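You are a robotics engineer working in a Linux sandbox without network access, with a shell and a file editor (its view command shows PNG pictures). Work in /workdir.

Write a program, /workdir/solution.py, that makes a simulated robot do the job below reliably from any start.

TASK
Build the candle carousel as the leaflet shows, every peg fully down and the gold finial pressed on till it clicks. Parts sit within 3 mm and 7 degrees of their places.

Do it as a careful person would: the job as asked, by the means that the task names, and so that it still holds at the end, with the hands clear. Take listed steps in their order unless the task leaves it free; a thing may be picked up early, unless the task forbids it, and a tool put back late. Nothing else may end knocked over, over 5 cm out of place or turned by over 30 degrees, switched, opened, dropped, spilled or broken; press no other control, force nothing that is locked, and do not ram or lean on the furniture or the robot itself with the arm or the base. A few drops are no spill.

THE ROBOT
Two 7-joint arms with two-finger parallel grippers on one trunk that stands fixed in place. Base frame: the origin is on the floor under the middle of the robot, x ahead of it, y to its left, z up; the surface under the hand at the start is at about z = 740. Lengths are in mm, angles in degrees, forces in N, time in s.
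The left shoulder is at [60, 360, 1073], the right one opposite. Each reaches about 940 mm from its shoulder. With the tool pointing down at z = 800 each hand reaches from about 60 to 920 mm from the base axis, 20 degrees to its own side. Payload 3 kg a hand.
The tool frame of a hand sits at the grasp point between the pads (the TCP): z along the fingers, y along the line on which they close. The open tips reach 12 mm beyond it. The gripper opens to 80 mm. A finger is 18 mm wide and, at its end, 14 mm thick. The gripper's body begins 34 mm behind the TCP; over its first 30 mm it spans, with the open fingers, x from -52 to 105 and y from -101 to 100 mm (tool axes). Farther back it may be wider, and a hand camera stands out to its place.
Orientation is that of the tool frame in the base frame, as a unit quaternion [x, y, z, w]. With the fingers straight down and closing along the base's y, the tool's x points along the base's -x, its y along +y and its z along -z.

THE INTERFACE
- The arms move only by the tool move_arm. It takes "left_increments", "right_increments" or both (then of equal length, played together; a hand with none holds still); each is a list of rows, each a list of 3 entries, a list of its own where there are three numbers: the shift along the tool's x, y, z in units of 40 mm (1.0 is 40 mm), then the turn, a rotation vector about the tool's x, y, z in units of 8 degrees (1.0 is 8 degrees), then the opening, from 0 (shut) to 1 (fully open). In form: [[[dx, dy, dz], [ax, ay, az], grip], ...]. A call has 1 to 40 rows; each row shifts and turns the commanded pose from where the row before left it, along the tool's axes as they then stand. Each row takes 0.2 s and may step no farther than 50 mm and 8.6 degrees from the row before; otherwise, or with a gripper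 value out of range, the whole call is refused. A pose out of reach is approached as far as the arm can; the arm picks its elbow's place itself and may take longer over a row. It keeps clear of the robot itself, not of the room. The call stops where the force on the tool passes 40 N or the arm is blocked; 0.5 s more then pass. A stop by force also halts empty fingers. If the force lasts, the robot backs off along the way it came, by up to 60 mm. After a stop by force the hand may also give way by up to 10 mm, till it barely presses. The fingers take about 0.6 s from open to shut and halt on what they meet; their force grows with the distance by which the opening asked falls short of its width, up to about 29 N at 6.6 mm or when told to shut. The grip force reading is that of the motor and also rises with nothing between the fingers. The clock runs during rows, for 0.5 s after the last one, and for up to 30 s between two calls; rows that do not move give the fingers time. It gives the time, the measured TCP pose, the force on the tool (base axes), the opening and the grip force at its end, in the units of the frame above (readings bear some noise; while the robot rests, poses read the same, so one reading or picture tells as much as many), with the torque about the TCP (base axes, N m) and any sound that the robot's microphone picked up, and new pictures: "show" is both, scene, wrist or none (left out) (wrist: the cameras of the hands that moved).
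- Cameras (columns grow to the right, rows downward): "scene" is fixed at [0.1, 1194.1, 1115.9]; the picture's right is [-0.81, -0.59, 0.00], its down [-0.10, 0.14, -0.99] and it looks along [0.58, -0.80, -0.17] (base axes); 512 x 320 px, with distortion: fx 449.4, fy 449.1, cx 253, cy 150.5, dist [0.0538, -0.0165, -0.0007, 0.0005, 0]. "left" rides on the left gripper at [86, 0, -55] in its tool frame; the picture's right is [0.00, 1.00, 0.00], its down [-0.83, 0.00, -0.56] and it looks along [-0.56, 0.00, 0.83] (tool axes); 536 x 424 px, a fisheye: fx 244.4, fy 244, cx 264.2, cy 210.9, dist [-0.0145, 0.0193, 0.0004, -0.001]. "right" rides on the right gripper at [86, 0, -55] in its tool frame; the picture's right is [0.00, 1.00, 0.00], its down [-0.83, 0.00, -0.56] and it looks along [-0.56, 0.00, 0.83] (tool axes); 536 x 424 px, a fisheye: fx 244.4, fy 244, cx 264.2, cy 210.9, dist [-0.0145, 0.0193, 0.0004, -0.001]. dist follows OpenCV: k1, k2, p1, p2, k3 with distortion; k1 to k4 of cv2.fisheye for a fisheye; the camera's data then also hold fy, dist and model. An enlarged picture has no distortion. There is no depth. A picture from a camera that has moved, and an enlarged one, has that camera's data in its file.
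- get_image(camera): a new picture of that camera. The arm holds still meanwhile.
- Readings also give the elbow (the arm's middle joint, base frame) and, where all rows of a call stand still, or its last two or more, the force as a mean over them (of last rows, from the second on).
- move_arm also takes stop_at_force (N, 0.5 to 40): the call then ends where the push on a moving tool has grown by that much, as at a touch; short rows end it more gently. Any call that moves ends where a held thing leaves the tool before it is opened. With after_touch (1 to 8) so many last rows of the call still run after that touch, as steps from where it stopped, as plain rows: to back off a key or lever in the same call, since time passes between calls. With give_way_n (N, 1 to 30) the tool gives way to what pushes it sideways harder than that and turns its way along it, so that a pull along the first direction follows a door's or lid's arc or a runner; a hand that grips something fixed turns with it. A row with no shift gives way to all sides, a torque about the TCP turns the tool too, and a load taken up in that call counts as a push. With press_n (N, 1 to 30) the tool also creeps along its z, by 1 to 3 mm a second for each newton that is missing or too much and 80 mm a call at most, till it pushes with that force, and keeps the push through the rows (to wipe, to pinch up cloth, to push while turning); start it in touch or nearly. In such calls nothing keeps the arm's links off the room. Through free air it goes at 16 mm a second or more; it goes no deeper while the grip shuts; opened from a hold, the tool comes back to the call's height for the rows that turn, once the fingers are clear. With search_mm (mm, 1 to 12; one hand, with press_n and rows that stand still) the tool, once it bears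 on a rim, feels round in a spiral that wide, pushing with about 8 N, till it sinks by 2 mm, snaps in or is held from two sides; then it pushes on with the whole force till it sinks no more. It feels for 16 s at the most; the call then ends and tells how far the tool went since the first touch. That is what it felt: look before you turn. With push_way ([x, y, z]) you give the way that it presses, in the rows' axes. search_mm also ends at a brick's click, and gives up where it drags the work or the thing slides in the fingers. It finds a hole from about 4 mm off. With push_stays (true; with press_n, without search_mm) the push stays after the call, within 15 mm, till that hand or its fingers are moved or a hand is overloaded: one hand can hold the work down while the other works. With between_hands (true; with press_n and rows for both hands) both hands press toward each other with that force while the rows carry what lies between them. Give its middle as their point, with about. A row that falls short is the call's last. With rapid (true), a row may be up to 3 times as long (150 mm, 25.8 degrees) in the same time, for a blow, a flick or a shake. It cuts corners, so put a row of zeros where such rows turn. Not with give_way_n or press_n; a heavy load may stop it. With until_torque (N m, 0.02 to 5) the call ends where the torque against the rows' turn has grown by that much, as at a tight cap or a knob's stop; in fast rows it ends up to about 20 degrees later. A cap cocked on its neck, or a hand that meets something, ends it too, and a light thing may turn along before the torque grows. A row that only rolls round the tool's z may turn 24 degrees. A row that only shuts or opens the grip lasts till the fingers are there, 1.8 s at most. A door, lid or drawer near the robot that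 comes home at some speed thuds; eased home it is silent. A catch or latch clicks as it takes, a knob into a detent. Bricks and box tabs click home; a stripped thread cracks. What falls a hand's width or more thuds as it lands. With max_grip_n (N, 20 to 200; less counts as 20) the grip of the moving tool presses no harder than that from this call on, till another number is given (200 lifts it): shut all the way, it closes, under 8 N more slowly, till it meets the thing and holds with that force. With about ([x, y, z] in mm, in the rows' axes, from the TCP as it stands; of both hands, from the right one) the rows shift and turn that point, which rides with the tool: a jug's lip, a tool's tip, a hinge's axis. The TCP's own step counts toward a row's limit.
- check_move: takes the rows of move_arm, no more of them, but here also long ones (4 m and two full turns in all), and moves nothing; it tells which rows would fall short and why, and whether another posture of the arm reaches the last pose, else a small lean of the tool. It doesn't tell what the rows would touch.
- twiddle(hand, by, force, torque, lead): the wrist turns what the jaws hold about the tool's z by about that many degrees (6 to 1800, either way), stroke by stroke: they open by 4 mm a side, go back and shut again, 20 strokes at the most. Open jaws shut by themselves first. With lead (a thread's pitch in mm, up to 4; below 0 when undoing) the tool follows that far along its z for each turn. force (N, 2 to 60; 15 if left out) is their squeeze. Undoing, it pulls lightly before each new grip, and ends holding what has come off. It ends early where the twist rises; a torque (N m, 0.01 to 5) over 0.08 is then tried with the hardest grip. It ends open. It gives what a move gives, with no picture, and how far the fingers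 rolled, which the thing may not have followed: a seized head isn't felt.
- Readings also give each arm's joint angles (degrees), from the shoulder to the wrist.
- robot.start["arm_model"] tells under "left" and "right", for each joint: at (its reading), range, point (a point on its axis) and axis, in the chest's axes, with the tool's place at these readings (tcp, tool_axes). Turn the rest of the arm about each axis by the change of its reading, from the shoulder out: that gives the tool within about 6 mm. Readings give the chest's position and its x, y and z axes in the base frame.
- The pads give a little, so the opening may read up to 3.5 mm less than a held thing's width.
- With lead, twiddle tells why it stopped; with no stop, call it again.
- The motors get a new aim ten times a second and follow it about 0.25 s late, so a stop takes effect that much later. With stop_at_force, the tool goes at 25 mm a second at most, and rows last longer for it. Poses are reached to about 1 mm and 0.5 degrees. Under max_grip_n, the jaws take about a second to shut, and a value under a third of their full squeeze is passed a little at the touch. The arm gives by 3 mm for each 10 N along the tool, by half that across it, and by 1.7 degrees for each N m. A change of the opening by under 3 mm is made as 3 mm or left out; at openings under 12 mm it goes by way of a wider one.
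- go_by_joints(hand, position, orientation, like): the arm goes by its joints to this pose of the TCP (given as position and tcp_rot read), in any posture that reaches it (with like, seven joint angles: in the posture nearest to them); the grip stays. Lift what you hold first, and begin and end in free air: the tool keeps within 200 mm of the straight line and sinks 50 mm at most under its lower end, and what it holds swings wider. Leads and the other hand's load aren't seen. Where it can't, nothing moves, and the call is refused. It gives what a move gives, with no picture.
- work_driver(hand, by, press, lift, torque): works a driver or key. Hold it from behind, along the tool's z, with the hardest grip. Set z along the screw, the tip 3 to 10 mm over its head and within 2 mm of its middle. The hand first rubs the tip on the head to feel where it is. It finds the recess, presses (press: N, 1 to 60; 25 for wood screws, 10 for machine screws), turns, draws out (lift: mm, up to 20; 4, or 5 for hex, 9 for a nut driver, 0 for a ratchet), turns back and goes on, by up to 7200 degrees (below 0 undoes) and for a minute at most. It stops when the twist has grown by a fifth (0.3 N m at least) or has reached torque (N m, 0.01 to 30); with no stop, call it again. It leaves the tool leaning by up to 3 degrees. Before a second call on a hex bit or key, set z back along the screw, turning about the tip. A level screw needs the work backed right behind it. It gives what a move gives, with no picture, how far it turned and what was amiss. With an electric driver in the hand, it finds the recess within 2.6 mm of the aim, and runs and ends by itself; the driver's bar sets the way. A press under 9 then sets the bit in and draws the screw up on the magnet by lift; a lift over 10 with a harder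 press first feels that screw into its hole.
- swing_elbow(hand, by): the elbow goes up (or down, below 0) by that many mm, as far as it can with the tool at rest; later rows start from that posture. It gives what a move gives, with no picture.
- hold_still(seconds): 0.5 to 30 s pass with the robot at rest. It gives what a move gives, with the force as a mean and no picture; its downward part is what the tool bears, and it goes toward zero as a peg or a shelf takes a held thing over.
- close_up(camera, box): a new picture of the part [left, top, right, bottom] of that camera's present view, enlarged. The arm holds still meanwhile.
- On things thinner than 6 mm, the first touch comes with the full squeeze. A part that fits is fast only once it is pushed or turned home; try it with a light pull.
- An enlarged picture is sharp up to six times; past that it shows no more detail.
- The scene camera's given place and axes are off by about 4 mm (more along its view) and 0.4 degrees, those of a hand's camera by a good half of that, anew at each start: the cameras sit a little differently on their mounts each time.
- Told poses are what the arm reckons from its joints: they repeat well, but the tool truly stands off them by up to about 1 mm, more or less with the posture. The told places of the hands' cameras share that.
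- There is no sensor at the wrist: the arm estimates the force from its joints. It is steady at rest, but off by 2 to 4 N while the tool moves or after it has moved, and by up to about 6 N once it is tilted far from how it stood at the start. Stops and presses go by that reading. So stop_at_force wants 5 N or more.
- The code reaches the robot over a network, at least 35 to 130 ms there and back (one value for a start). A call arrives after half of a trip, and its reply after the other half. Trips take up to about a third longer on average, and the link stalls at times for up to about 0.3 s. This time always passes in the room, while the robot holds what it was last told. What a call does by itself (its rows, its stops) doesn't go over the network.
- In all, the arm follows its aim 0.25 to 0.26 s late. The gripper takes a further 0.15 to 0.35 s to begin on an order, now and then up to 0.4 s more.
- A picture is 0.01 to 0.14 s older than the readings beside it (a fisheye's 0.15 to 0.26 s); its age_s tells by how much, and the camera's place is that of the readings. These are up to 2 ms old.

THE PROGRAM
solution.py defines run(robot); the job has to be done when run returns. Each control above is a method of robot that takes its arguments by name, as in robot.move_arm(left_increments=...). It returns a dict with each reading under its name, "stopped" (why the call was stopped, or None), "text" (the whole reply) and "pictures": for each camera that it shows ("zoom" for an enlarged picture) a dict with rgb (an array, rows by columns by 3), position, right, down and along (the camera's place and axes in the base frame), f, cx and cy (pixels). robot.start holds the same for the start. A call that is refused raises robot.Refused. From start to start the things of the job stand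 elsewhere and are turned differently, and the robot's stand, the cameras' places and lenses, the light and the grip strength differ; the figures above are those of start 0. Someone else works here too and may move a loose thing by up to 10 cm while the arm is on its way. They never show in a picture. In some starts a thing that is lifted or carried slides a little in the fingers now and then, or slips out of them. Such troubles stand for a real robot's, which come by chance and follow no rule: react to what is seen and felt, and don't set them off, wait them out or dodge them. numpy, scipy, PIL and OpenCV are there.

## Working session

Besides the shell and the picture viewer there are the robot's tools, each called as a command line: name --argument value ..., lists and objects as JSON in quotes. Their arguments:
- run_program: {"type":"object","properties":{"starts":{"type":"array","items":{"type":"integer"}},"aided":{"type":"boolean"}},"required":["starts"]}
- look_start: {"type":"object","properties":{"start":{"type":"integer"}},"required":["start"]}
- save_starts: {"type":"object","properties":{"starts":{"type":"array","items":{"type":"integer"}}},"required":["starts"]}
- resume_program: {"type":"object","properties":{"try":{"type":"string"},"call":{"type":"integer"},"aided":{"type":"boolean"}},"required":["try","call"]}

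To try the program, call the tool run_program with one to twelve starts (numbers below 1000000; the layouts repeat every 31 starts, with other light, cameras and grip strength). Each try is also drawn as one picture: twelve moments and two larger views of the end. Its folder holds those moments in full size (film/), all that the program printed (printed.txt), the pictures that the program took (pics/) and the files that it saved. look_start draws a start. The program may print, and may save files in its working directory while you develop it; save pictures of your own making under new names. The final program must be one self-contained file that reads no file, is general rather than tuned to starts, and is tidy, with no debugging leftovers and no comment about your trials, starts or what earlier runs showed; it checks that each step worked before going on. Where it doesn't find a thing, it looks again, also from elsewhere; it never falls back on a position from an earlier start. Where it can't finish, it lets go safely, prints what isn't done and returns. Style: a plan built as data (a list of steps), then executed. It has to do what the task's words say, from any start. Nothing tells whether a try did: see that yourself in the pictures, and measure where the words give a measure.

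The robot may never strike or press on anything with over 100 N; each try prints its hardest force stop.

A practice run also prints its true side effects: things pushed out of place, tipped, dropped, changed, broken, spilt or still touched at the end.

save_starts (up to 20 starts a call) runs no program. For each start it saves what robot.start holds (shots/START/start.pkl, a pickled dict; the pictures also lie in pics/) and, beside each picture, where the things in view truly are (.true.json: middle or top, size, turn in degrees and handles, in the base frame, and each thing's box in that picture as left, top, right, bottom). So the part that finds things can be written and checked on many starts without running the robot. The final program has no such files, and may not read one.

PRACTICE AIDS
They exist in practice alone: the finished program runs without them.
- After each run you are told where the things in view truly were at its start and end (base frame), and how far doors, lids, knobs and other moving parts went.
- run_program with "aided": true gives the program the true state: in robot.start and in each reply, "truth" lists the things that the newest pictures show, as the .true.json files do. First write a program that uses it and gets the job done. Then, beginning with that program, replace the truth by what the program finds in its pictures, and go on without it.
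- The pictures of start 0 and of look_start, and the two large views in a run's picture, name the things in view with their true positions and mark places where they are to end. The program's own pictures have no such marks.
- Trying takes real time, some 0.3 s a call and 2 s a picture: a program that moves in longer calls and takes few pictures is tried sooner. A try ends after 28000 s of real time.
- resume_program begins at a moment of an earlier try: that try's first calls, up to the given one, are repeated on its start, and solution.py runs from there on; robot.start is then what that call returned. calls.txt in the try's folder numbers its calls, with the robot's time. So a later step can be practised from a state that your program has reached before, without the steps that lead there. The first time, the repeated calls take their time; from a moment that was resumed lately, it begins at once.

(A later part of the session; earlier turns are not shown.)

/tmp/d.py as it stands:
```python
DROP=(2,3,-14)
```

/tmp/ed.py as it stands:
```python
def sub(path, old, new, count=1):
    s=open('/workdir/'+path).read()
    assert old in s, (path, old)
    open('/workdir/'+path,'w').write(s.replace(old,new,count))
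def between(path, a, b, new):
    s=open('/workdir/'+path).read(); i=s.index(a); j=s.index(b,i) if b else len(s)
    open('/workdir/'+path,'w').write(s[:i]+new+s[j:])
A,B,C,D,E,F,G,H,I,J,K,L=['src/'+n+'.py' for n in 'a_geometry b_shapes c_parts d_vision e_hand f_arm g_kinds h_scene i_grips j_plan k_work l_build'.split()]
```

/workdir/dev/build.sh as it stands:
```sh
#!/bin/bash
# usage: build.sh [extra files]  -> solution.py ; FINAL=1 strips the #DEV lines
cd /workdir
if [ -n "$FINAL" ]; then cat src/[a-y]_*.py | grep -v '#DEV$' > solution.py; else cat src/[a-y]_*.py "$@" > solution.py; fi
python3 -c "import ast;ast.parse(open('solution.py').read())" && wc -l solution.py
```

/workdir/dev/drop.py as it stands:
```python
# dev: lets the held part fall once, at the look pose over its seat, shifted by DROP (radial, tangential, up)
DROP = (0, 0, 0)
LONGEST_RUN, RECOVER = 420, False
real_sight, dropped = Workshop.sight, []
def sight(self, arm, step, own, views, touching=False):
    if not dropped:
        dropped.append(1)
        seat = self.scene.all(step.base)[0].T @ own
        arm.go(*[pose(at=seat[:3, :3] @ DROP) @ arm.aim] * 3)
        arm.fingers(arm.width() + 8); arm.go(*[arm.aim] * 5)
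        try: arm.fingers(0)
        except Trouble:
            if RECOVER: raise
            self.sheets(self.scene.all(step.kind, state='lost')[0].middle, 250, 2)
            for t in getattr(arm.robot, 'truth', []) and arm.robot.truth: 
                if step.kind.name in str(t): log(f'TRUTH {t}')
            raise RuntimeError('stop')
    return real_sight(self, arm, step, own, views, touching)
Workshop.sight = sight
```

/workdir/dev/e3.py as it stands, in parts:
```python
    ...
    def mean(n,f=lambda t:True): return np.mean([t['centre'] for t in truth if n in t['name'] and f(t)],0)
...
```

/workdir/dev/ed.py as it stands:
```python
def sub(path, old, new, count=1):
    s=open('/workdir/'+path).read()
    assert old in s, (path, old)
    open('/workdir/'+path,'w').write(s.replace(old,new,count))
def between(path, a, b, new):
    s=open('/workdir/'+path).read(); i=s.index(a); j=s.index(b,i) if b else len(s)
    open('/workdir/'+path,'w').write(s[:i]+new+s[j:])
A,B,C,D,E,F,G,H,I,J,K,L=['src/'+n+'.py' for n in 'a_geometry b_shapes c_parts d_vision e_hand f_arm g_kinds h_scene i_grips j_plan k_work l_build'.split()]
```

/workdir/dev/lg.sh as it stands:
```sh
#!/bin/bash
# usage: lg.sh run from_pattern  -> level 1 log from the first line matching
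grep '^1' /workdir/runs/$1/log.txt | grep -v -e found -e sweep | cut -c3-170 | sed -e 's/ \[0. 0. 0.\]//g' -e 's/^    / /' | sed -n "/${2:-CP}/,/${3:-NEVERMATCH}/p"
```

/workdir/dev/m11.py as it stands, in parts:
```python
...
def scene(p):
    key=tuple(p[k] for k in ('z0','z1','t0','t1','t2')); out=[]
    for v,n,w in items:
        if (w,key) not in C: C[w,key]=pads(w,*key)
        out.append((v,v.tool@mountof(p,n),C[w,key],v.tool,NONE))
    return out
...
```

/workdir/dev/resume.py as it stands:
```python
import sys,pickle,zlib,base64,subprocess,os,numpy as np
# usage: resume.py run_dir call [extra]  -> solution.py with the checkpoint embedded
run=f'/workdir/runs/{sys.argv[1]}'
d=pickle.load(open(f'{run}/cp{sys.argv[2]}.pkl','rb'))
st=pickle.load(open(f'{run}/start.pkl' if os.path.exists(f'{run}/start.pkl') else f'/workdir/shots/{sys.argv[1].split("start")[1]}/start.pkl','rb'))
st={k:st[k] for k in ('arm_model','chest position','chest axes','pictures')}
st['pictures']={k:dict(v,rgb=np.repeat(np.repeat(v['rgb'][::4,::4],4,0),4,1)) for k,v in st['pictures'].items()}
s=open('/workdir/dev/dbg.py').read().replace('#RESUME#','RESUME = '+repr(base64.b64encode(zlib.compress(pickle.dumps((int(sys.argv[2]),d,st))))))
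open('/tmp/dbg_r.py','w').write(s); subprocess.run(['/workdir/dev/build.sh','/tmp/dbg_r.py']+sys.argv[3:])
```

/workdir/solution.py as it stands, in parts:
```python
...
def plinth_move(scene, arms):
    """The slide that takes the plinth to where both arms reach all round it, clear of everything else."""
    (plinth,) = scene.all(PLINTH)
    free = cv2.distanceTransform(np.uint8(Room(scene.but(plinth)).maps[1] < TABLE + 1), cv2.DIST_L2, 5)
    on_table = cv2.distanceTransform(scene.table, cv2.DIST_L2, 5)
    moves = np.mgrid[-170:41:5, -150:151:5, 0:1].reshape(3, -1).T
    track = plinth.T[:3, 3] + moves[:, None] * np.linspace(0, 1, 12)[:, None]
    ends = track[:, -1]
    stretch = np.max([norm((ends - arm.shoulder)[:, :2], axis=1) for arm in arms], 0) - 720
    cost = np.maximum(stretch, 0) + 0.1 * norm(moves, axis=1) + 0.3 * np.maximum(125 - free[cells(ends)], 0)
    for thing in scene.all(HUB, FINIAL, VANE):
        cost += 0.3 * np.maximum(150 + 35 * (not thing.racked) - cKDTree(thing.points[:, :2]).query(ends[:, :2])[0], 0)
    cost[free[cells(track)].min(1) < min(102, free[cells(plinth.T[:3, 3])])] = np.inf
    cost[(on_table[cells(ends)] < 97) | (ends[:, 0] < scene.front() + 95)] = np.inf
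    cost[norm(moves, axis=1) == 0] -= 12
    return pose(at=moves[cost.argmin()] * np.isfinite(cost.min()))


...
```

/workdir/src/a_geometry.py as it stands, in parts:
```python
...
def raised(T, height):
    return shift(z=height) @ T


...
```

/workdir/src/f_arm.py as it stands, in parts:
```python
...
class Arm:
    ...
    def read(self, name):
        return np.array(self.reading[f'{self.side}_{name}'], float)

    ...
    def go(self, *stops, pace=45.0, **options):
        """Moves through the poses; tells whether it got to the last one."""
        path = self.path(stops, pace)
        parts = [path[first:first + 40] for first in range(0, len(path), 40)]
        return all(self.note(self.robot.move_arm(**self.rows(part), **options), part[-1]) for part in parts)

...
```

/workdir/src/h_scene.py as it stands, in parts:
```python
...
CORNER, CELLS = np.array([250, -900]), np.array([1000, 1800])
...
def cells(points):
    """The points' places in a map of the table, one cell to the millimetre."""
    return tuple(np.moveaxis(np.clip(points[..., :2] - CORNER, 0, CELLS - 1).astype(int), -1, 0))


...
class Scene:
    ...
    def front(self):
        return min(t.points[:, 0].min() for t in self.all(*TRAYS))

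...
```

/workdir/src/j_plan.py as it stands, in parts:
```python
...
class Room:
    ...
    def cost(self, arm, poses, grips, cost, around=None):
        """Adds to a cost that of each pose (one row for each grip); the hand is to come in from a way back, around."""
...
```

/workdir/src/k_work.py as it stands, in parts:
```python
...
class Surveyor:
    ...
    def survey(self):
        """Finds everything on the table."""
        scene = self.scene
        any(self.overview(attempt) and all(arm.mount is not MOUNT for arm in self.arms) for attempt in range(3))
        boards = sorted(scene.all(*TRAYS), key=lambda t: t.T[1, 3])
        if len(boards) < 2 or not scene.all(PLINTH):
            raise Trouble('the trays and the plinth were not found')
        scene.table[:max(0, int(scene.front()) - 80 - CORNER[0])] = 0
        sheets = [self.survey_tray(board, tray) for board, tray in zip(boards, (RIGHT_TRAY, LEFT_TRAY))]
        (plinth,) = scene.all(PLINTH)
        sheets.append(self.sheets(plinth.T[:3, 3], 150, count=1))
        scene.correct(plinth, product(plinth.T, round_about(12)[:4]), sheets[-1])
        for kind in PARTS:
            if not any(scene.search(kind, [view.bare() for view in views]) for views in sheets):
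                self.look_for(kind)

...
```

```bash
cd /workdir && cat src/f_arm.py src/c_parts.py; cat dev/dbg.py
```

```text
# ---------------------------------------------------------------- the arms

UPPER_ARM, FOREARM, WRIST_OFFSET, HAND_LENGTH = 326.6, 392.8, 88, 207
LONGEST = 714    # the distance from shoulder to wrist that is not to be passed


class Trouble(Exception):
    """A step did not go as it should."""


def across(v, axis):
    return v - axis * np.sum(v * axis, -1, keepdims=True)


class Arm:
    """One arm: its reach, its moves, its fingers and its camera."""

    def __init__(self, robot, side):
        self.robot, self.side, self.reading = robot, side, robot.start
        self.sign = 1 if side == 'left' else -1
        chest = pose(np.transpose(robot.start['chest axes']), robot.start['chest position'])
        self.shoulder = carry(chest, robot.start['arm_model'][side]['point'][0])
        self.home = shift(620, 540 * self.sign, 1140) @ DOWN
        self.lens, self.mount, self.opening = robot.start['pictures'][side], MOUNT, self.width()
        self.gains = white_balance(self.lens)
        self.aim = self.told()               # the pose that the arm has last been told to hold
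        self.load, self.hold = None, None    # the thing in the fingers, and the grip on it
        self.trying, self.failures = None, []    # the pose that it is working toward, and those that came to nothing
        self.heard, self.offsets = '', []    # the sounds since it took the thing; how the camera's told place was off

    def read(self, name):
        return np.array(self.reading[f'{self.side}_{name}'], float)

    def told(self):
        return pose(Rotation.from_quat(self.read('tcp_rot')).as_matrix(), self.read('position'))

    def width(self):
        return float(self.read('width'))

    # Reach

    def wrist(self, T):
        """With the elbow up: the place of the wrist, and the way from there along the forearm."""
        z = T[..., :3, 2]
        back = T[..., :3, 3] - HAND_LENGTH * z
        forearm = self.shoulder - back
        for _ in range(3):
            inward = self.shoulder - back - WRIST_OFFSET * unit(across(forearm, z))
            span = norm(inward, axis=-1, keepdims=True)
            rise = np.arccos(np.clip((FOREARM ** 2 + span ** 2 - UPPER_ARM ** 2) / (2 * FOREARM * span), -1, 1)) + 0.2
            forearm = np.cos(rise) * unit(inward) + np.sin(rise) * unit(across(UP, unit(inward)))
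        return self.shoulder - inward, forearm

    def posture(self, T):
        """The wrist's distance from the shoulder, its bend, and the winding of the last joint."""
        wrist, forearm = self.wrist(T)
        x, y = np.sum(forearm * T[..., :3, 0], -1), np.sum(forearm * T[..., :3, 1], -1)
        winding = wrap(np.degrees(np.arctan2(y, x)) + 45 * self.sign) - 45 * self.sign
        return norm(wrist - self.shoulder, axis=-1), angle(-forearm, T[..., :3, 2]), winding

    def plain_joints(self, T):
        """The joint angles for a pose with the elbow straight up."""
        (wrist, forearm), (span, bend, winding) = self.wrist(T), self.posture(T)
        out, under = wrist - self.shoulder, unit(across(-UP, forearm))
        cosines = [(UPPER_ARM ** 2 + b ** 2 - c ** 2) / (2 * UPPER_ARM * b) for b, c in ((span, FOREARM), (FOREARM, span))]
        at_shoulder, at_elbow = np.degrees(np.arccos(np.clip(cosines, -1, 1)))
        sweep, roll = np.degrees(np.arctan2([out[1], T[:3, 2] @ np.cross(under, forearm)], [out[0], T[:3, 2] @ under]))
        return np.array([-self.sign * sweep, angle(out, UP) - at_shoulder - 14.6, 0, 206.7 - at_elbow,
                         -self.sign * roll, bend, self.sign * winding])

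    def wound_up(self):
        return np.abs(self.read('joint angles') - self.plain_joints(self.aim))[[0, 2]].max() > 55

    def strain(self, T, lenient=False):
        """How near the poses are to the arm's limits; infinite beyond them."""
        span, bend, winding = self.posture(T)
        nearness = np.stack([(span - LONGEST) / 50 + 1, (400 - span) / 110, (50 - bend) / 35, (bend - 115) / 35,
                             (np.abs(winding + 45 * self.sign) - 100) / 55])
        return np.where(nearness.max(0) < 1 + 0.08 * lenient, 1.5 * np.sum(np.maximum(nearness, 0) ** 2, 0), np.inf)

    def misgivings(self, poses):
        """A cost for each earlier failure near the poses."""
        return sum(3 * (norm((poses - T)[:, :3] / (0.4, 0.4, 0.4, 25), axis=(1, 2)) < 1) for T in self.failures)

    def drawn_in(self, T):
        """The poses, drawn toward the shoulder where the arm is too short for them."""
        inward = self.shoulder - self.wrist(T)[0]
        return pose(at=unit(inward) * np.maximum(norm(inward, axis=-1, keepdims=True) - LONGEST - 2, 0)) @ T

    # Moves

    def split(self, T):
        """A pose as position, lean and a yaw that is counted the way the last joint winds."""
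        lean, out = swing(-UP, T[:3, 2]), T[:3, 3] - self.shoulder
        near = np.degrees(np.arctan2(out[1], out[0])) + self.posture(T)[2]
        return np.array([*T[:3, 3], *lean, near + wrap(heading(spin(-lean) @ T @ DOWN) - near)])

    def line(self, start, end, pace=45.0):
        """Poses from start to end, a row's length apart."""
        a, b = self.split(start), self.split(end)
        if apart(start, end)[1] < 20:
            b[6] = a[6] + wrap(b[6] - a[6])
        turning = norm((b - a)[3:6]) + abs(b[6] - a[6])
        count = int(np.ceil(max(norm((b - a)[:3]) / pace, turning / min(pace, 8), 1)))
        v = a + (b - a) * np.linspace(0, 1, count + 1)[1:, None]
        return pose(at=v[:, :3]) @ spin(v[:, 3:6]) @ turn('z', v[:, 6]) @ DOWN

    def path(self, stops, pace=45.0):
        return np.concatenate([self.line(a, b, pace) for a, b in zip([self.aim, *stops], stops)])

    def rows(self, path):
        steps = inv(np.concatenate([[self.aim], path[:-1]])) @ path
        grip = float(np.clip(self.opening / 80, 0, 1))
        rows = [[(step[:3, 3] / 40).tolist(), (rotation_of(step) / 8).tolist(), grip] for step in steps]
        return {f'{self.side}_increments': rows}

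    def reaches(self, *stops):
        path = self.path(stops)
        reply = self.robot.check_move(**self.rows(path[::-1 - (len(path) - 1) // 40][::-1]))
        if 'fall short' in reply['text']: LOG.append(('   ' + reply['text'][:260], 0, stops[-1], 'reach'))  #DEV
        return 'fall short' not in reply['text']

    def note(self, reply, T):
        """Takes in the reply to a move to T; tells whether the tool got there."""
        self.reading, self.heard = reply, self.heard + str(reply.get('heard', ''))
        miss = inv(T) @ self.told()
        arrived = not reply['stopped'] and norm(miss[:3, 3]) < 5 and norm(rotation_of(miss)) < 4
        self.aim = T @ pose(at=miss[:3, 3] / 4) @ spin(rotation_of(miss) / 4) if arrived else self.told()
        if self.load and self.width() < max(0.4 * self.hold['width'], self.hold['width'] - 12):
            self.load.state, self.load.T, self.load = 'lost', self.told(), None
            raise Trouble(f'a part slipped out of the {self.side} hand')
        return arrived

    def go(self, *stops, pace=45.0, **options):
        """Moves through the poses; tells whether it got to the last one."""
        path = self.path(stops, pace)
        parts = [path[first:first + 40] for first in range(0, len(path), 40)]
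        return all(self.note(self.robot.move_arm(**self.rows(part), **options), part[-1]) for part in parts)

    def swing_to(self, T):
        """Goes to a pose by the joints, in a plain elbow-up posture; tells whether it got there."""
        try:
            reply = self.robot.go_by_joints(hand=self.side, position=T[:3, 3].tolist(), like=self.plain_joints(T).tolist(),
                                            orientation=Rotation.from_matrix(T[:3, :3]).as_quat().tolist())
        except self.robot.Refused:
            return False
        arrived = self.note(reply, T)
        self.aim = self.told()
        return arrived

    def lift_elbow(self):
        return self.note(self.robot.swing_elbow(hand=self.side, by=200), self.aim)

    def lower(self, level, force, pace=1.5):
        """Goes straight down to a level, or till it bears on something with that force; gives the level it got to."""
        for _ in range(4):
            before = self.told()[2, 3]
            if self.go(raised(self.aim, level - self.aim[2, 3]), pace=pace, stop_at_force=force):
                break
            if before - self.told()[2, 3] < 0.8:
                break
        return self.told()[2, 3]

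    def fingers(self, opening):
        self.opening = opening
        self.go(self.aim)

    def points(self):
        """Points all over the hand and what it holds, in the tool's axes."""
        load = [carry(inv(self.hold['held']), self.load.kind.points[::4])] if self.load else []
        return np.vstack([hand_points(round(self.width())), *load])

    # The camera

    def seen(self, picture):
        picture = {**picture, 'rgb': np.minimum(picture['rgb'] * self.gains, 255 * self.gains.min())}
        tool = camera_pose(picture) @ inv(MOUNT)
        self.offsets.append((self.told() - tool)[:3, 3])
        tool = pose(at=np.median(self.offsets, 0)) @ tool
        return View(picture, tool @ self.mount, place_planes(tool, hand_shape(round(self.width())).solids), tool)

    def view(self):
        return self.seen(self.robot.get_image(camera=self.side)['pictures'][self.side])

    def zoom(self, points):
        """An enlarged picture that takes in the points."""
        wide = View(self.lens, self.told() @ self.mount)
        uv = np.clip(wide.project(points), 0, wide.size)
        middle, half = (uv.min(0) + uv.max(0)) / 2, np.maximum(np.ptp(uv, axis=0) / 2, 30)
        box = np.clip([middle - half, middle + half + 1], 0, wide.size).astype(int).ravel().tolist()
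        return self.seen(self.robot.close_up(camera=self.side, box=box)['pictures']['zoom'])

    def close_view(self, *regions):
        """An enlarged picture that takes in the regions and what the hand holds."""
        load = [carry(self.told() @ inv(self.hold['held']), self.load.kind.points)] if self.load else []
        return self.zoom(np.vstack([*regions, *load]))

    def station(self, centre, distance):
        """A pose from which the camera looks down on a point, past the fingers."""
        stands = pose(at=centre) @ turn('y', np.arange(15, -45, -5)) @ DOWN
        stands = stands @ shift(*(distance * np.array([0.31, 0, -0.95]) - MOUNT[:3, 3]))
        return self.drawn_in(stands[np.argmin(np.minimum(self.strain(stands), 9) + 0.07 * np.arange(len(stands)))])

    def calibrate(self):
        """Finds how the camera truly sits, from the finger pads in its picture, if they show well."""
        self.fingers(44)
        width = self.width()
        pads, view = pads_shape(width), self.zoom(carry(self.told(), corners((-14, 14), (-38, 38), (-12, 14))))
        view.hand = NOTHING
        T = polish(pads, view.tool, [view], (4, 3, 2, 1, 0.5), (4, 4, 4, 0.01, 0.01, 0.01))
        T = fit(pads, T, [view], (0.6, 0.4, 0.2, 0.15, 0.15), (4, 4, 4, 0.1, 0.1, 0.15))
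        self.fingers(80)
        LOG.append(('pads', rate(pads, T[None], [view], 0.25)[0], inv(view.tool) @ T, 'calibrate'))  #DEV
        if rate(pads, T[None], [view], 0.25)[0] > 0.6:
            self.mount = inv(T) @ view.T

    def sheet(self, centre, half):
        """A sharp picture of the square of table round a point."""
        quarters = [corners((-15 * i, half * i), (-15 * j, half * j), (0,)) for i in (-1, 1) for j in (-1, 1)]
        tiles = quarters if half > 150 else [np.vstack(quarters)]
        return mosaic(self.view(), [self.zoom(centre + tile) for tile in tiles], centre, half, 0.6)


def plinth_shape():
    shape = Shape(2).lathe([(94.3, 0, RED), (94.3, 3, RED), (92, 6, RED), (92, 20, WOOD)]).bore((0, 0), 3.1, 20)
    for hole, cup in zip(ring(68, 3), ring(74, 3, 60)):
        shape.bore(hole, 4.1, 20).lathe([(10.5, 20, GOLD), (10.5, 33, GOLD)], cup).bore(cup, 6.55, 33)
    return shape


def turntable_shape():
    shape = Shape(1.5).lathe([(2, 0, STEEL), (3, 2, STEEL), (3, 12, GOLD), (8, 12, GOLD), (8, 14, GREEN),
                              (46, 14, GREEN), (46, 25, GREEN), (6, 25, WOOD), (6, 80.5, WOOD), (3, 85.5, STEEL),
                              (3, 138, STEEL), (1.8, 140, STEEL)])
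    for hole in ring(30, 3, 60):
        shape.bore(hole, 3.1, 25).bore(hole, 3.1, 14, -1)
    return shape


def snowman_shape():
    return Shape(1).lathe([(2, 0, WOOD), (3, 2, WOOD), (3, 10, WHITE), (7.7, 10, WHITE), (11.45, 15.3, WHITE),
                           (11.45, 26, WHITE), (8.1, 31.9, RED), (9.3, 31.9, RED), (9.3, 35.4, RED),
                           (7.7, 35.4, WHITE), (8.9, 39, WHITE), (8.5, 45, WHITE), (6.6, 48.2, BLACK),
                           (9.75, 48.2, BLACK), (9.75, 50.2, BLACK), (6.15, 50.2, BLACK), (5.5, 60, BLACK)])


def pillar_shape():
    return Shape(1.2).lathe([(2, 0, WOOD), (4, 3, WOOD), (4, 12, RED), (8.45, 12, RED), (8.45, 23.8, RED), (6, 28.3, RED),
                             (8.4, 41.8, RED), (8.4, 62.2, RED), (6, 75.7, RED), (8.45, 80.2, RED), (8.45, 92, RED),
                             (4, 92, WOOD), (4, 101, WOOD), (2, 104, WOOD)])


def candle_shape():
    return Shape(1).lathe([(5.1, 0, WHITE), (6.4, 2, WHITE), (6.4, 52.9, WHITE), (2.4, 58.2, WHITE)])


def canopy_shape():
    shape = Shape(1.5)
    arm = np.vstack([ring(12.5, 16, -90)[:9] + (68, 0), [(7.217, 12.5), (-0.01, 0), (7.217, -12.5)]])
    for T in round_about(3):
        shape.block(carry(T, prism(arm, 0, 8)), WOOD, RED)
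    shape.joined()
    for hole, r in [((0, 0), 3.55)] + [(hole, 4.45) for hole in ring(68, 3)]:
        shape.bore(hole, r, 8).bore(hole, r, 0, -1)
    return shape


def hub_shape():
    shape = Shape(1).lathe([(27.85, 0, RED), (27.85, 24, RED), (3, 24, WOOD), (3, 31, WOOD), (2, 33, WOOD)])
    for T in round_about(6):
        shape.slot(carry(T, [(13.9, -2.6, 24), (24.1, -2.6, 24), (24.1, 2.6, 24), (13.9, 2.6, 24)]))
    return shape.bore((0, 0), 3.1, 0, -1)


def finial_shape():
    return Shape(1).lathe([(7.95, 0, GOLD), (7.95, 11, GOLD), (5.1, 14.9, GOLD), (10.45, 21.1, GOLD), (10.45, 30, GOLD),
                           (0.7, 42.2, GOLD)]).bore((0, 0), 3.3, 0, -1)


def vane_shape():
    blade = [(x, side * y) for x, y in ((35.4, 5.8), (99.1, 18.45), (104.7, 10)) for side in (1, -1)]
    shape = Shape(1.2).box(17.75, 0, 22.75, 4.4, 0, 9.9, WOOD).box(0, 0, 5, 2.45, -12, 0.01, WOOD)
    return shape.block(carry(shift(z=4.75) @ turn('x', 29), prism(blade, -1.15, 1.15)), WOOD).joined()


def left_tray_shape():
    shape = Shape(2).box(0, 0, 149.7, 129.7, 0, 8, WOOD).box(-60, 90, 68, 13, 8, 21, WOOD)
    return shape.box(-105, -35, 13, 68, 8, 19.5, WOOD).box(85, 66, 23, 23, 8, 21, WOOD)


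def right_tray_shape():
    shape = Shape(2).box(0, 0, 149.7, 129.7, 0, 8, WOOD).box(-65, -60, 63, 13, 8, 22, WOOD)
    for x in range(-125, 126, 50):
        shape.box(x, 110, 9, 10.5, 8, 22, WOOD).box(x, 73, 4, 2.3, 8, 21, WOOD)
    return shape


def leaflet_shape():
    return Shape(2).block(carry(shift(z=4.5) @ turn('y', 28.5), corners((0, 4), (-210, 210), (0, 298))), WHITE)


# ---- dev hooks
import pickle, traceback, base64, zlib, time
np.set_printoptions(precision=2, suppress=True, linewidth=200)
RESUME = None
ABORT, LONGEST_RUN = 7, 4800
#RESUME#
KN = {k.name: k for k in FITTINGS + PARTS}
class Spy:
    def __init__(s, robot): s.r, s.n, s.start, s.Refused = robot, 0, robot.start, robot.Refused
    def __getattr__(s, name):
        def call(**kw):
            try: out = getattr(s.r, name)(**kw)
            except s.Refused as e:
                log(f'  REFUSED {name} {e}'); s.n += 1; raise
            s.n += 1
            if 'truth' in out: s.truth = out['truth']
            if name in ('move_arm', 'hold_still', 'go_by_joints'):
                side = kw.get('hand', 'left' if 'left_increments' in kw else 'right'); opts = {k: v for k, v in kw.items() if 'incr' not in k and k != 'push_way' and name != 'go_by_joints'}
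                snd = [f'{k}={out[k]}' for k in out if 'sound' in k or 'heard' in k]
                log(f"  #{s.n} t{out['t']} {side[0]} n{len(kw.get(side + '_increments', []))} {np.array(out[side + '_position'])} F{np.array(out[side + '_ft_force'])} w{out[side + '_width']} {'q' + str(np.round(out[side + '_joint angles']).astype(int)) if len(kw.get(side + '_increments', [])) not in range(1, 14) else ''} {opts or ''} {(out['stopped'] or '')[:60]} {' '.join(snd)}" + (' JOINTS' if name == 'go_by_joints' else ''), 1 if snd or name == 'go_by_joints' else 2)
                if snd or out['stopped']: log('     ' + out['text'].replace('\n', ' | ')[:900], 3)
            return out
        return call
def log(text, level=1):
    open('log.txt', 'a').write(f'{level} {text}\n')
class Log(list):
    def append(s, x):
        n, score, T, tag = x
        if isinstance(tag, str) or tag: log(f'    {tag if isinstance(tag, str) else "found"} {n} {score:.2f} {T[:3, 3].round(1)} {rotation_of(T).round(1)}')
LOG = Log()
def state_of(w):
    th = w.scene.things; ix = lambda t: None if t is None else th.index(t)
    return dict(table=np.packbits(w.scene.table), things=[(t.kind.name, t.T, t.state, ix(t.base)) for t in th], wanted=w.wanted,
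                arms=[(a.mount, a.opening, ix(a.load), None if a.hold is None else {k: np.array(a.hold[k]) for k in GRIP.names}) for a in w.arms])
def hold_of(g):
    if g is None or not isinstance(g, dict): return None
    h = np.zeros(1, GRIP)[0]
    for k in g: h[k] = g[k]
    return h
def restore(w, d):
    w.scene.table = np.unpackbits(d['table']).reshape(CELLS); th = w.scene.things = [Thing(KN[n], T, st) for n, T, st, b in d['things']]
    w.wanted = d.get('wanted', SAME)
    for t, r in zip(th, d['things']): t.base = None if r[3] is None else th[r[3]]
    for a, (m, o, l, g) in zip(w.arms, d['arms']): a.mount, a.opening, a.load, a.hold = m, o, None if l is None else th[l], hold_of(g)
def hook(spy):
    def checkpoint(name):
        real = getattr(Workshop, name)
        def f(self, *a, **k):
            spy.w = self
            if name != 'survey': pickle.dump(state_of(self), open(f'cp{spy.n}.pkl', 'wb'))
            extra = ''
            if name == 'take': g = a[0]; extra = f"{g.arm.side} {g.thing.kind.name} at {g.thing.middle.round()} tilt {angle(g.tool[:3, 2], -UP):.0f} twist {apart(g.grip['tool'], g.grip['held'])[1]:.0f} w{g.grip['width']} firm {g.grip['firm']} {g.grip['held'][:3, 3]}"
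            if name == 'set_in': extra = f"{a[2][:3, 3].round()} tilt {angle((a[2] @ a[0].hold['held'])[:3, 2], -UP):.0f} blind {blindness(a[1], a[0].hold):.1f}"
            if name == 'lay_down' and a[1] is not None: extra = f"{a[1][:3, 3].round()} z {a[1][:3, 2]}"
            log(f'CP {spy.n} {name} {[x.kind.name for x in a if hasattr(x, "kind")] or ""} {extra} real {time.time() - T0:.0f} MB {MB()}')
            if name == 'survey' and RESUME: return restore(self, RESUME[1])
            if name == 'draw_near' and RESUME and (self.scene.all(*PARTS, state='built') or self.holder()): return
            if name == 'true_up' and RESUME and a[0] is TURNTABLE and (self.scene.all(PILLAR, state='built') or self.holder()): return
            if self.troubles >= ABORT or time.time() - T0 > LONGEST_RUN or max([t.layings for t in self.scene.things] + [0]) > 3: raise RuntimeError('dev abort')
            return real(self, *a, **k)
        setattr(Workshop, name, f)
    for name in ('survey', 'fetch', 'take', 'draw_near', 'set_in', 'press', 'unwind', 'hand_over', 'lay_down', 'look_for', 'scan', 'inspect', 'shove', 'rake', 'true_up', 'put_away'):
        if hasattr(Workshop, name): checkpoint(name)
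    for name in ('zoom', 'sheet'):
        def wrap_(real):
            def f(self, *a):
                v = real(self, *a)
                pic = dict(v.picture, rgb=np.uint8(np.clip(v.picture['rgb'], 0, 255)))
                if not (v.tool is not None and getattr(self, 'tiling', 0)):
                    pickle.dump((pic, v.T, v.hand, v.tool, self.side, state_of(spy.w)), open(f'v{spy.n}{"s" if v.tool is None else ""}.pkl', 'wb'))
                    log(f'  #{spy.n} picture', 2)
                return v
            def g(self, *a):
                self.tiling = 1
                try: return f(self, *a)
                finally: self.tiling = 0
            return f if name == 'zoom' else g
        setattr(Arm, name, wrap_(getattr(Arm, name)))
T0 = time.time()
real_run = run
def run(robot):
    global RESUME, T0
    T0 = time.time()
    spy = Spy(robot)
    if RESUME:
        RESUME = pickle.loads(zlib.decompress(base64.b64decode(RESUME))); spy.n = RESUME[0]; spy.start = {**spy.hold_still(seconds=0.5), **RESUME[2]}
    pickle.dump(spy.start, open('start.pkl', 'wb'))
    hook(spy)
    try:
        if 'experiment' in globals():
            w = Workshop(spy); w.survey(); experiment(w, spy)
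        else:
            real_run(spy)
    except Exception:
        log(traceback.format_exc()); print(traceback.format_exc()[-600:])
    pickle.dump(state_of(spy.w), open('end.pkl', 'wb')); print('built', len(spy.w.scene.all(*PARTS, state='built')), 'real', round(time.time() - T0), 'MB', __import__('resource').getrusage(0).ru_maxrss // 1024)
```

```bash
cd /workdir && cat > /tmp/e.py <<'EOF'
exec(open('/workdir/dev/ed.py').read())
sub(L, "    cost[(on_table[cells(ends)] < 97) | (ends[:, 0] < scene.front() + 95)] = np.inf\n", "    cost[on_table[cells(ends)] < 97] = np.inf\n")
sub(K, "        scene.table[:max(0, int(scene.front()) - 80 - CORNER[0])] = 0\n",
       "        edge = np.mean([board.T[0, 3] for board in boards]) - 210    # the table ends just before the trays\n"
       "        scene.table[:max(0, int(edge) - CORNER[0])] = 0\n")
sub(L, """        except Trouble:
            arm.go(raised(arm.aim, 20), pace=5)
            raise
        seat = base.T @ own
""", """        except Trouble:
            if arm.load is None and norm((thing.T - arm.trying)[:2, 3]) < 12:    # it may have fallen into its seat
                thing.state, thing.T = 'loose', base.T @ own
            arm.go(raised(arm.aim, 20), pace=5)
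            raise
        seat = base.T @ own
""")
EOF
python /tmp/e.py; cat /tmp/edge.py | head -40; echo "DROP=(0,0,0); RECOVER=True; LONGEST_RUN=900" > /tmp/d.py; python dev/resume.py 033_start211 449 dev/drop.py /tmp/d.py
```

```text
exec(open('/workdir/dev/show.py').read().split("if __name__")[0])
import glob,os
for r in sorted(glob.glob('runs/03[23]_start*')+glob.glob('runs/029_start*')):
    run=os.path.basename(r); d=pickle.load(open(r+'/end.pkl','rb')); th=[Thing(KN[n],T,s) for n,T,s,b in d['things']]
    first=sorted(glob.glob(r+'/cp*.pkl'),key=lambda f:int(f.split('cp')[-1][:-4]))[0]; d0=pickle.load(open(first,'rb')); th0=[Thing(KN[n],T,s) for n,T,s,b in d0['things']]
    tab=np.unpackbits(d['table']).reshape(CELLS); pl=[t for t in th if t.kind is PLINTH][0]; pl0=[t for t in th0 if t.kind is PLINTH][0]
    trays=[t for t in th0 if t.kind in TRAYS]; front=min(t.points[:,0].min() for t in trays)
    out=[]
    for f in sorted(glob.glob(r+'/v*s.pkl'),key=lambda f:int(f.split('/v')[-1][:-5]))[:4:2]:
        v=load_view(run,f.split('/v')[-1][:-4]); c=min(trays,key=lambda t:abs(t.T[1,3]-v.eye[1])).T[:3,3]
        xs=np.arange(c[0]-245,c[0]-100); P=np.dstack(np.meshgrid(xs,c[1]+np.arange(-230,230,4),[740],indexing='ij'))
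        b=v.look_up(v.paint,BLUE,P).mean(1); out.append(int(xs[np.argmax(b>.3)]))
    print(run,'edge',out,'mask',CORNER[0]+tab[:,cells(pl.T[:3,3])[1]].argmax(),'front',round(front),'trays',[round(t.T[0,3]) for t in trays],'plinth',pl0.T[:2,3].round(),'->',pl.T[:2,3].round(),'rim-edge',round(pl.T[0,3]-94-np.mean(out)))
2488 solution.py
```

```bash
cd /workdir && cat src/d_vision.py
```

```text
# ---------------------------------------------------------------- pictures

MOUNT = shift(85.6, 0, -54.7) @ turn('y', -34.15) @ turn('z', 90)
OPPONENT = np.array([[1 / 3, 1 / 3, 1 / 3], [1.5, -1.5, 0], [0, -1.5, 1.5]], np.float32)
WAYS = 8    # into how many directions edges are sorted
# For each ink the range of log brightness over its surroundings, of log red / green and of log blue / green.
INKS = {WOOD: ((-2, 2), (0.02, 0.36), (-0.45, -0.14)), RED: ((-3, 2), (0.42, 3), (-0.35, 0.3)),
        GREEN: ((-3, 2), (-3, -0.15), (-0.6, -0.12)), GOLD: ((-3, 2), (0.08, 0.7), (-3, -0.55)),
        WHITE: ((-0.2, 3), (-0.03, 0.15), (-0.12, 0.06)), BLACK: ((-4, 0), (-0.05, 0.1), (-0.06, 0.11)),
        STEEL: ((-3, 3), (-0.15, 0.2), (-0.2, 0.15)), BLUE: ((-1, 1), (-0.26, -0.1), (0.1, 0.24))}


def sample(image, uv):
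    uv = np.ascontiguousarray(uv, np.float32)
    flat = uv.reshape(-1, uv.shape[-2], 2)
    out = cv2.remap(image, flat, None, cv2.INTER_LINEAR, borderMode=cv2.BORDER_REPLICATE)
    return out.reshape(uv.shape[:-1] + image.shape[2:])


def camera_pose(picture):
    axes = np.column_stack([picture['right'], picture['down'], picture['along']])
    return pose(Rotation.from_matrix(axes).as_matrix(), picture['position'])


class View:
    """A picture with its camera's pose and the solids of the hand that took it."""

    def __init__(self, picture, T, hand=NOTHING, tool=None):
        self.picture, self.T, self.hand, self.tool = picture, T, hand, tool
        self.eye, self.f = T[:3, 3], picture['f']
        self.size = np.array(picture['rgb'].shape[1::-1])
        self.rgb = np.asarray(picture['rgb'], np.float32)
        self.blurred = {}

    def bare(self):
        """The same view without all that has been worked out from it."""
        return View(self.picture, self.T, self.hand, self.tool)

    def within(self, frame):
        """The same view, told in the axes of another frame."""
        view = copy(self)
        view.T, view.hand = inv(frame) @ self.T, place_planes(inv(frame), self.hand)
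        view.eye = view.T[:3, 3]
        return view

    def project(self, points):
        p = (np.asarray(points, float) - self.eye) @ self.T[:3, :3]
        pic = self.picture
        if pic.get('model') == 'fisheye':
            r = np.hypot(p[..., 0], p[..., 1]) + 1e-9
            t = np.arctan2(r, p[..., 2])
            scale = t * (1 + sum(k * t ** (2 * i + 2) for i, k in enumerate(pic['dist']))) / r
        else:
            scale = 1 / np.maximum(p[..., 2], 1e-3)
        return p[..., :2] * scale[..., None] * (pic['f'], pic.get('fy', pic['f'])) + (pic['cx'], pic['cy'])

    def holds(self, uv, margin=3):
        return ((uv > margin) & (uv < self.size - 1 - margin)).all(-1)

    def scale(self, point):
        """Pixels to the millimetre at a point."""
        return self.f / max((point - self.eye) @ self.T[:3, 2], 0.5 * norm(point - self.eye))

    def level(self, blur):
        blur = round(2 * np.log2(max(blur, 0.7))) / 2
        if blur not in self.blurred:
            self.blurred[blur] = cv2.GaussianBlur(cv2.transform(self.rgb, OPPONENT), (0, 0), 2 ** blur)
        return self.blurred[blur]

    @cached_property
    def paint(self):
        """For each ink, how well each pixel matches it."""
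        r, g, b = cv2.split(np.log(cv2.GaussianBlur(self.rgb, (0, 0), 1) + 10))
        light = (r + g + b) / 3
        colour = light - cv2.blur(light, (161, 161)), r - g, b - g

        def match(ranges):
            off = [(c - np.clip(c, *limits)) / s for c, limits, s in zip(colour, ranges, (0.25, 0.05, 0.05))]
            return np.float16(np.exp(-0.5 * sum(o * o for o in off)))
        return np.stack([match(INKS[ink]) for ink in sorted(INKS)])

    @cached_property
    def gaps(self):
        """For each direction, how far each pixel is from an edge that runs that way."""
        image = self.level(1)
        slopes = np.stack([cv2.Sobel(image, -1, *d) * np.float32([1, 0.5, 0.5]) for d in ((1, 0), (0, 1))])
        grain = cv2.medianBlur(np.uint8(np.minimum(5 * norm(slopes, axis=0).max(2), 255)), 41) / np.float32(5)
        dx, dy = 100 * slopes / np.maximum(0.08 * (image[..., 0] + 20), 2.2 * grain)[..., None]
        edge = cv2.Canny(dx.astype(np.int16), dy.astype(np.int16), 100, 180, L2gradient=True) > 0
        way = np.arctan2(2 * (dx * dy).sum(2), (dx * dx - dy * dy).sum(2)) / (2 * np.pi) * WAYS
        masks = [np.uint8(~edge | (np.abs(wrap(way - k, WAYS)) > 0.9)) for k in range(WAYS)]
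        return np.stack([np.float16(cv2.distanceTransform(mask, cv2.DIST_L2, 3).clip(0, 999)) for mask in masks])

    def look_up(self, maps, layers, points):
        u, v = np.moveaxis(np.clip(self.project(points) + 0.5, 0, self.size - 1).astype(int), -1, 0)
        return np.float32(maps[layers, v, u])

    def visible(self, points, solids):
        keep = self.holds(self.project(points))
        keep[keep] = ~hidden(points[keep], self.eye, np.concatenate([solids, self.hand]))
        return keep


def white_balance(picture):
    """The gains for red, green and blue that give the table in a picture its true blue."""
    view = View(picture, camera_pose(picture))
    uv = view.project(np.mgrid[560:900:4, -600:600:4, TABLE:TABLE + 1].reshape(3, -1).T)
    logs = np.log(sample(cv2.GaussianBlur(view.rgb, (0, 0), 1.5), uv[view.holds(uv)][None])[0] + 10)
    blueness = logs[:, 2] - logs[:, 0]
    table = np.median(logs[np.abs(blueness - np.percentile(blueness, 92)) < 0.08], 0)
    return np.exp((-0.145, 0, 0.14) - table + table[1]).astype(np.float32)


def mosaic(wide, tiles, centre, half, pitch):
    """A picture straight down from the wide view's place, pieced together from it and its enlarged tiles."""
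    count, f = int(2 * half / pitch), (wide.eye[2] - centre[2]) / pitch
    cx, cy = (wide.eye[:2] - centre[:2]) * (1, -1) / pitch + count / 2
    xs, ys = wide.eye[0] + (np.arange(count) - cx) * pitch, wide.eye[1] - (np.arange(count) - cy) * pitch

    def pixels(view):
        return np.float32([view.project(np.column_stack(np.broadcast_arrays(xs, y, centre[2]))) for y in ys])
    coarse = sample(wide.rgb, pixels(wide))
    rgb, total = coarse * 1e-3, 1e-3
    for tile in tiles:
        uv = pixels(tile)
        weight = np.clip(np.minimum(uv - 2, np.float32(tile.size - 3) - uv).min(-1, keepdims=True) / 30, 0, 1)
        patch = sample(tile.rgb, uv) * weight
        gains = (coarse * weight).sum(0).sum(0) / (patch.sum(0).sum(0) + 1)
        rgb, total = rgb + patch * gains, total + weight
    return View({'rgb': rgb / total, 'f': f, 'cx': cx, 'cy': cy}, pose(at=wide.eye) @ turn('x', 180), wide.hand)


def trace(view, rows, reach):
    """Looks across each model edge for the picture's edge: its place, normal, offset and strength."""
    uv = view.project(rows[:, :3])
    along = unit(view.project(rows[:, :3] + 0.1 * rows[:, 3:6]) - uv)
    across = along[:, ::-1] * (-1, 1)
    step = max(0.7, reach / 5)
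    s = np.arange(-12, 13) * step
    grid = uv[:, None] + s[None, :, None] * across[:, None]
    image = view.level(0.7 * step)
    lines = [sample(image, grid + k * 1.5 * step * along[:, None]) for k in (-1, 0, 1)]
    mean = sum(lines) / 3
    change = norm(mean[:, 2:] - mean[:, :-2], axis=2)
    slant = norm(lines[2] - lines[0], axis=2)[:, 1:-1] / 1.5
    left, mid, right = change[:, :-2], change[:, 1:-1], change[:, 2:]
    clean = np.maximum(mid - slant[:, 1:-1], 0) * (mid >= left) * (mid > right) / (mean[:, 2:-2, 0] + 20)
    strength = clean ** 2 / (clean ** 2 + 0.06 ** 2)
    offset = s[2:-2] + step * 0.5 * (left - right) / np.minimum(left - 2 * mid + right, -1e-6) * (clean > 0)
    best = (strength * np.exp(-0.5 * (offset / reach) ** 2)).argmax(1)
    pick = np.arange(len(uv)), best
    return uv + offset[pick][:, None] * across, across, offset[pick], strength[pick]


def placed(rows, T, count):
    """At most so many of the rows of point, directions and ink, moved by T."""
    rows = rows[np.linspace(0, len(rows) - 1, min(count, len(rows))).astype(int)]
    return np.hstack([carry(T, rows[:, :3]), rows[:, 3:6] @ T[:3, :3].T, rows[:, -1:]])


def edges_in(view, shape, T, solids, count=900):
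    """The model's edge points that the view can see."""
    rows = placed(shape.outline(carry(inv(T), view.eye)), T, count)
    return rows[view.visible(rows[:, :3], np.concatenate([place_planes(T, shape.solids), solids]))]


def rate(shape, poses, views, reach, solids=NOTHING, count=100):
    """How well the pictures bear out each of some poses that lie near the first one, from 0 to 1."""
    T, moves = poses[0], poses @ inv(poses[0])
    edge, paint, edge_count, paint_count = np.zeros(len(poses)), np.zeros(len(poses)), 0, 0
    for view in views:
        rows = edges_in(view, shape, T, solids, count)
        if len(rows) < 3:
            continue
        along = view.project(rows[:, :3] + 0.1 * rows[:, 3:6]) - view.project(rows[:, :3])
        ways = np.round(np.arctan2(along[:, 0], -along[:, 1]) / np.pi * WAYS).astype(int) % WAYS
        gaps = view.look_up(view.gaps, ways, carry(moves, rows[:, :3])) / max(reach * view.scale(rows[0, :3]), 1)
        edge, edge_count = edge + (1 / (1 + gaps * gaps)).sum(1), edge_count + len(rows)
        facing = np.sum(shape.skin[:, 3:6] * unit(carry(inv(T), view.eye) - shape.skin[:, :3]), 1) > 0.3
        rows = placed(shape.skin[facing], T, count // 2)
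        rows = rows[view.visible(rows[:, :3], np.concatenate([place_planes(T, shape.solids), solids]))]
        paint = paint + view.look_up(view.paint, rows[:, 6].astype(int), carry(moves, rows[:, :3])).sum(1)
        paint_count += len(rows)
    return edge / (edge_count + 0.1 * count) * (0.2 + 0.8 * paint / (paint_count + 1))


def polish(shape, T, views, spreads, slack, solids=NOTHING):
    """A random search round T in ever smaller spreads (mm); slack caps its steps (mm, degrees)."""
    random = np.random.default_rng(0)
    for spread in spreads:
        arms = carry(T, shape.skin[::5, :3]) - carry(T, shape.middle)
        inertia, axes = np.linalg.eigh(np.eye(3) * np.sum(arms * arms) - arms.T @ arms)
        steps = random.normal(size=(300, 6)) * spread * (np.arange(300) > 0)[:, None]
        steps[:, 3:] = steps[:, 3:] * np.minimum(np.degrees(np.sqrt(len(arms) / inertia)), 5) @ axes.T
        steps *= np.minimum(1, np.array(slack) / steps.std(0))

        def moved(step):
            return pose(at=step[..., :3]) @ spin(step[..., 3:], carry(T, shape.middle)) @ T
        score = rate(shape, moved(steps), views, 0.6 * spread, solids, 160)
        T = moved(steps[np.argsort(-score)[:5]].mean(0))
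    return T


def fit(shape, T, views, reaches, slack, solids=NOTHING, expected=None, middle=None):
    """The pose near T at which the model's edges lie on the pictures' edges.

    slack (mm, degrees) is how far it is likely to be from the expected pose, turning about its middle.
    """
    start, middle = T if expected is None else expected, shape.middle if middle is None else middle
    prior = np.diag(1 / np.array(slack, float) ** 2)
    for reach in reaches:
        matches = []
        for view in views:
            rows = edges_in(view, shape, T, solids)
            if len(rows) > 5:
                scale = view.scale(carry(T, middle))
                spot, across, _, strength = trace(view, rows, max(reach * scale, 1.0))
                matches.append((view, carry(inv(T), rows[:, :3]), spot, across, strength, max(reach * scale / 2, 0.6)))
        for _ in range(3):
            pivot = carry(T, middle)
            H = prior.copy()
            pull = prior @ np.concatenate([carry(start, middle) - pivot, rotation_of(start @ inv(T))])
            for view, points, spot, across, strength, spread in matches:
                P = carry(T, points)
                uv = view.project(P)
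                slope = np.sum((view.project(P + 0.01 * np.eye(3)[:, None]) - uv) * across, 2).T / 0.01
                J = np.hstack([slope, np.radians(np.cross(P - pivot, slope))])
                miss = np.sum((spot - uv) * across, 1)
                weight = strength / (1 + (miss / spread) ** 2) ** 2 / (2 * spread) ** 2
                H += J.T @ (J * weight[:, None])
                pull += J.T @ (miss * weight)
            step = np.linalg.solve(H, pull)
            T = shift(*step[:3]) @ spin(step[3:], pivot) @ T
    return T


def locate(shape, T, views, solids, slack, wide, middle=None):
    """The score and the pose of a thing that should be within slack of T, but may have shifted by the wide slack."""
    found = []
    for start, leeway, bonus in ((T, slack, 0.05), (polish(shape, T, views, (4, 3, 2, 1.4, 1, 0.7), wide, solids), wide, 0)):
        P = fit(shape, start, views, (1.5, 1, 0.6, 0.4, 0.3), leeway, solids, middle=middle)
        found.append((rate(shape, P[None], views, 0.4, solids, 300)[0], bonus, P))
    return max(found, key=lambda row: row[0] + row[1])[::2]
```

resume_program --try "033_start211" --call 449

```text
start 211: the program ran to its end; ended at 1015 s after 112 calls; force stops 0; side effects: none; picture: runs/041_start211/film.png
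truly, at the start (base frame, mm): carousel plinth middle [652.0, 85.0, 756.0], turned -136.0 degrees; carousel turntable middle [854.0, 429.0, 810.0], turned 126.0 degrees; carousel snowman middle [549.0, 385.0, 778.0], turned -28.0 degrees; carousel snowman middle [601.0, 358.0, 778.0], turned -155.0 degrees; carousel snowman middle [640.0, 439.0, 778.0], turned 0.0 degrees; carousel pillar middle [561.0, 484.0, 801.0], turned -89.0 degrees; carousel pillar middle [616.0, 485.0, 801.0], turned -89.0 degrees; carousel pillar middle [671.0, 486.0, 801.0], turned -89.0 degrees; carousel canopy middle [700.0, 344.0, 760.0], turned -89.0 degrees; vane hub middle [788.0, -293.0, 764.0], turned -48.0 degrees; carousel vane middle [542.0, -179.0, 763.0], turned -92.0 degrees; carousel vane middle [592.0, -181.0, 763.0], turned -92.0 degrees; carousel vane middle [642.0, -182.0, 763.0], turned -92.0 degrees; carousel vane middle [692.0, -183.0, 763.0], turned -92.0 degrees; carousel vane middle [742.0, -185.0, 763.0], turned -92.0 degrees; carousel vane middle [792.0, -186.0, 763.0], turned -92.0 degrees
truly, at the end (base frame, mm): carousel plinth middle [632.0, 76.0, 756.0], turned -135.0 degrees; carousel turntable middle [632.0, 76.0, 818.0], turned -15.0 degrees; carousel snowman middle [611.0, 97.0, 793.0], turned -114.0 degrees; carousel snowman middle [661.0, 83.0, 793.0], turned -162.0 degrees; carousel snowman middle [624.0, 47.0, 793.0], turned -21.0 degrees; carousel pillar middle [567.0, 58.0, 800.0], turned 144.0 degrees; carousel pillar middle [650.0, 141.0, 800.0], turned -118.0 degrees; carousel pillar middle [681.0, 28.0, 800.0], turned -144.0 degrees; carousel canopy middle [645.0, 63.0, 844.0], turned -135.0 degrees; vane hub middle [632.0, 76.0, 885.0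], turned 165.0 degrees; carousel vane middle [584.0, 27.0, 892.0], turned -135.0 degrees; carousel vane middle [698.0, 58.0, 893.0], turned -15.0 degrees; carousel vane middle [615.0, 141.0, 892.0], turned 105.0 degrees; carousel vane middle [566.0, 93.0, 892.0], turned 165.0 degrees; carousel vane middle [650.0, 10.0, 893.0], turned -75.0 degrees; carousel vane middle [680.0, 124.0, 893.0], turned 45.0 degrees
a part slipped out of the left hand.
The carousel is built.
built 19 real 583 MB 279
```

```bash
cd /workdir && dev/lg.sh 041_start211 | cut -c1-200 | head -40; echo "DROP=(0,38,0); RECOVER=True; LONGEST_RUN=700" > /tmp/d.py; python dev/resume.py 033_start211 449 dev/drop.py /tmp/d.py
```

```text
CP 450 survey   real 2 MB (116, 116)
CP 450 draw_near   real 2 MB (116, 116)
CP 450 true_up   real 2 MB (116, 116)
CP 450 set_in ['vane'] [619.  63. 893.] tilt 1 blind 0.0 real 2 MB (209, 162)
 TROUBLE a part slipped out of the left hand 0.00
CP 460 fetch ['vane']  real 37 MB (252, 115)
 review vane 0.76 [617.6  61.3 898.2] [   9.7    4.2 -135.2]
 again vane 0.76 [617.6  61.3 898.2] [   9.7    4.2 -135.2]
 over? vane -0.09 [617.4  61.1 898.1] [   9.7    4.6 -135.2]
CP 467 press ['vane', 'vane']  real 105 MB (259, 186)
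 pressed  vane -3.95
 seated vane 0.61 [ 0.1 -0.4  0.6] [ 4.6 -2.5 -0.6]
CP 474 fetch ['vane']  real 166 MB (259, 144)
 review vane 0.82 [ 643.2 -132.   764.7] [  3.1   2.8 -91.6]
CP 480 take  right vane at [ 642. -185.  765.] tilt 19 twist 0 w9 firm True [18.52  0.   12.93] real 194 MB (274, 191)
 grip w8.3 vane 0.56 [ 0.1 -0.3 -0.2] [-0.9 -0.6  0.4]
CP 487 set_in ['vane'] [627.  94. 893.] tilt 16 blind 0.3 real 218 MB (274, 186)
 grip w8.3 vane 0.63 [ 0.1 -0.   0. ] [-0.4 -0.2 -0. ]
 base hub 0.61 [ 0.5  0.2 -0.4] [ 1.9 -2.3 -0.6]
 down 0.0 0.0  vane -0.48 [ 0.5  0.3 -0. ]
 grip w8.3 vane 0.57 [-0.1  0.2  0.1] [ 0.7  0.4 -0.1]
 seated vane 0.59 [-0.6 -0.2  0.1] [-3.5 -2.1 -0.1]
CP 499 fetch ['vane']  real 304 MB (274, 181)
 review vane 0.82 [ 743.2 -134.6  764.9] [  3.1   2.7 -91.6]
CP 504 take  right vane at [ 742. -188.  766.] tilt 26 twist 0 w9 firm True [23.75  0.   11.85] real 325 MB (274, 186)
 grip w8.3 vane 0.60 [ 0.1  0.1 -0.3] [-0.2 -0.7 -0.2]
CP 511 set_in ['vane'] [637.  58. 893.] tilt 23 blind 1.0 real 343 MB (274, 186)
 grip w8.3 vane 0.50 [-0.1 -0.1  0. ] [-0.   0.2  0.1]
 base hub 0.48 [ 0.1 -0.6  0.2] [-1.4 -1.7 -0.1]
 down 0.0 0.0  vane -1.08 [ 1.1 -0.2 -0. ]
 grip w8.3 vane 0.52 [-0.1  0.1  0.2] [ 0.5  0.5 -0. ]
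 seated vane 0.71 [-0.5  0.2  0.1] [ 3.7 -0.9  0.4]
CP 522 fetch ['vane']  real 397 MB (274, 145)
 review vane 0.84 [ 793.1 -136.9  763.9] [  2.6   2.8 -91.5]
CP 527 take  right vane at [ 792. -190.  765.] tilt 3 twist 0 w9 firm True [23.  0. 13.] real 410 MB (274, 186)
 grip w8.3 vane 0.66 [-1.  -0.   1.8] [ 0.1 -0.   0.1]
CP 534 set_in ['vane'] [646.  89. 893.] tilt 0 blind 0.0 real 428 MB (274, 197)
 grip w8.3 vane 0.70 [ 0.  -0.  -0.2] [-0.1 -0.1 -0. ]
 base hub 0.62 [ 0.3  0.8 -0. ] [ 1.9 -1.9  0.5]
 down 0.0 0.0  vane 11.52 [ 0.7  0.7 -0. ]
2488 solution.py
```

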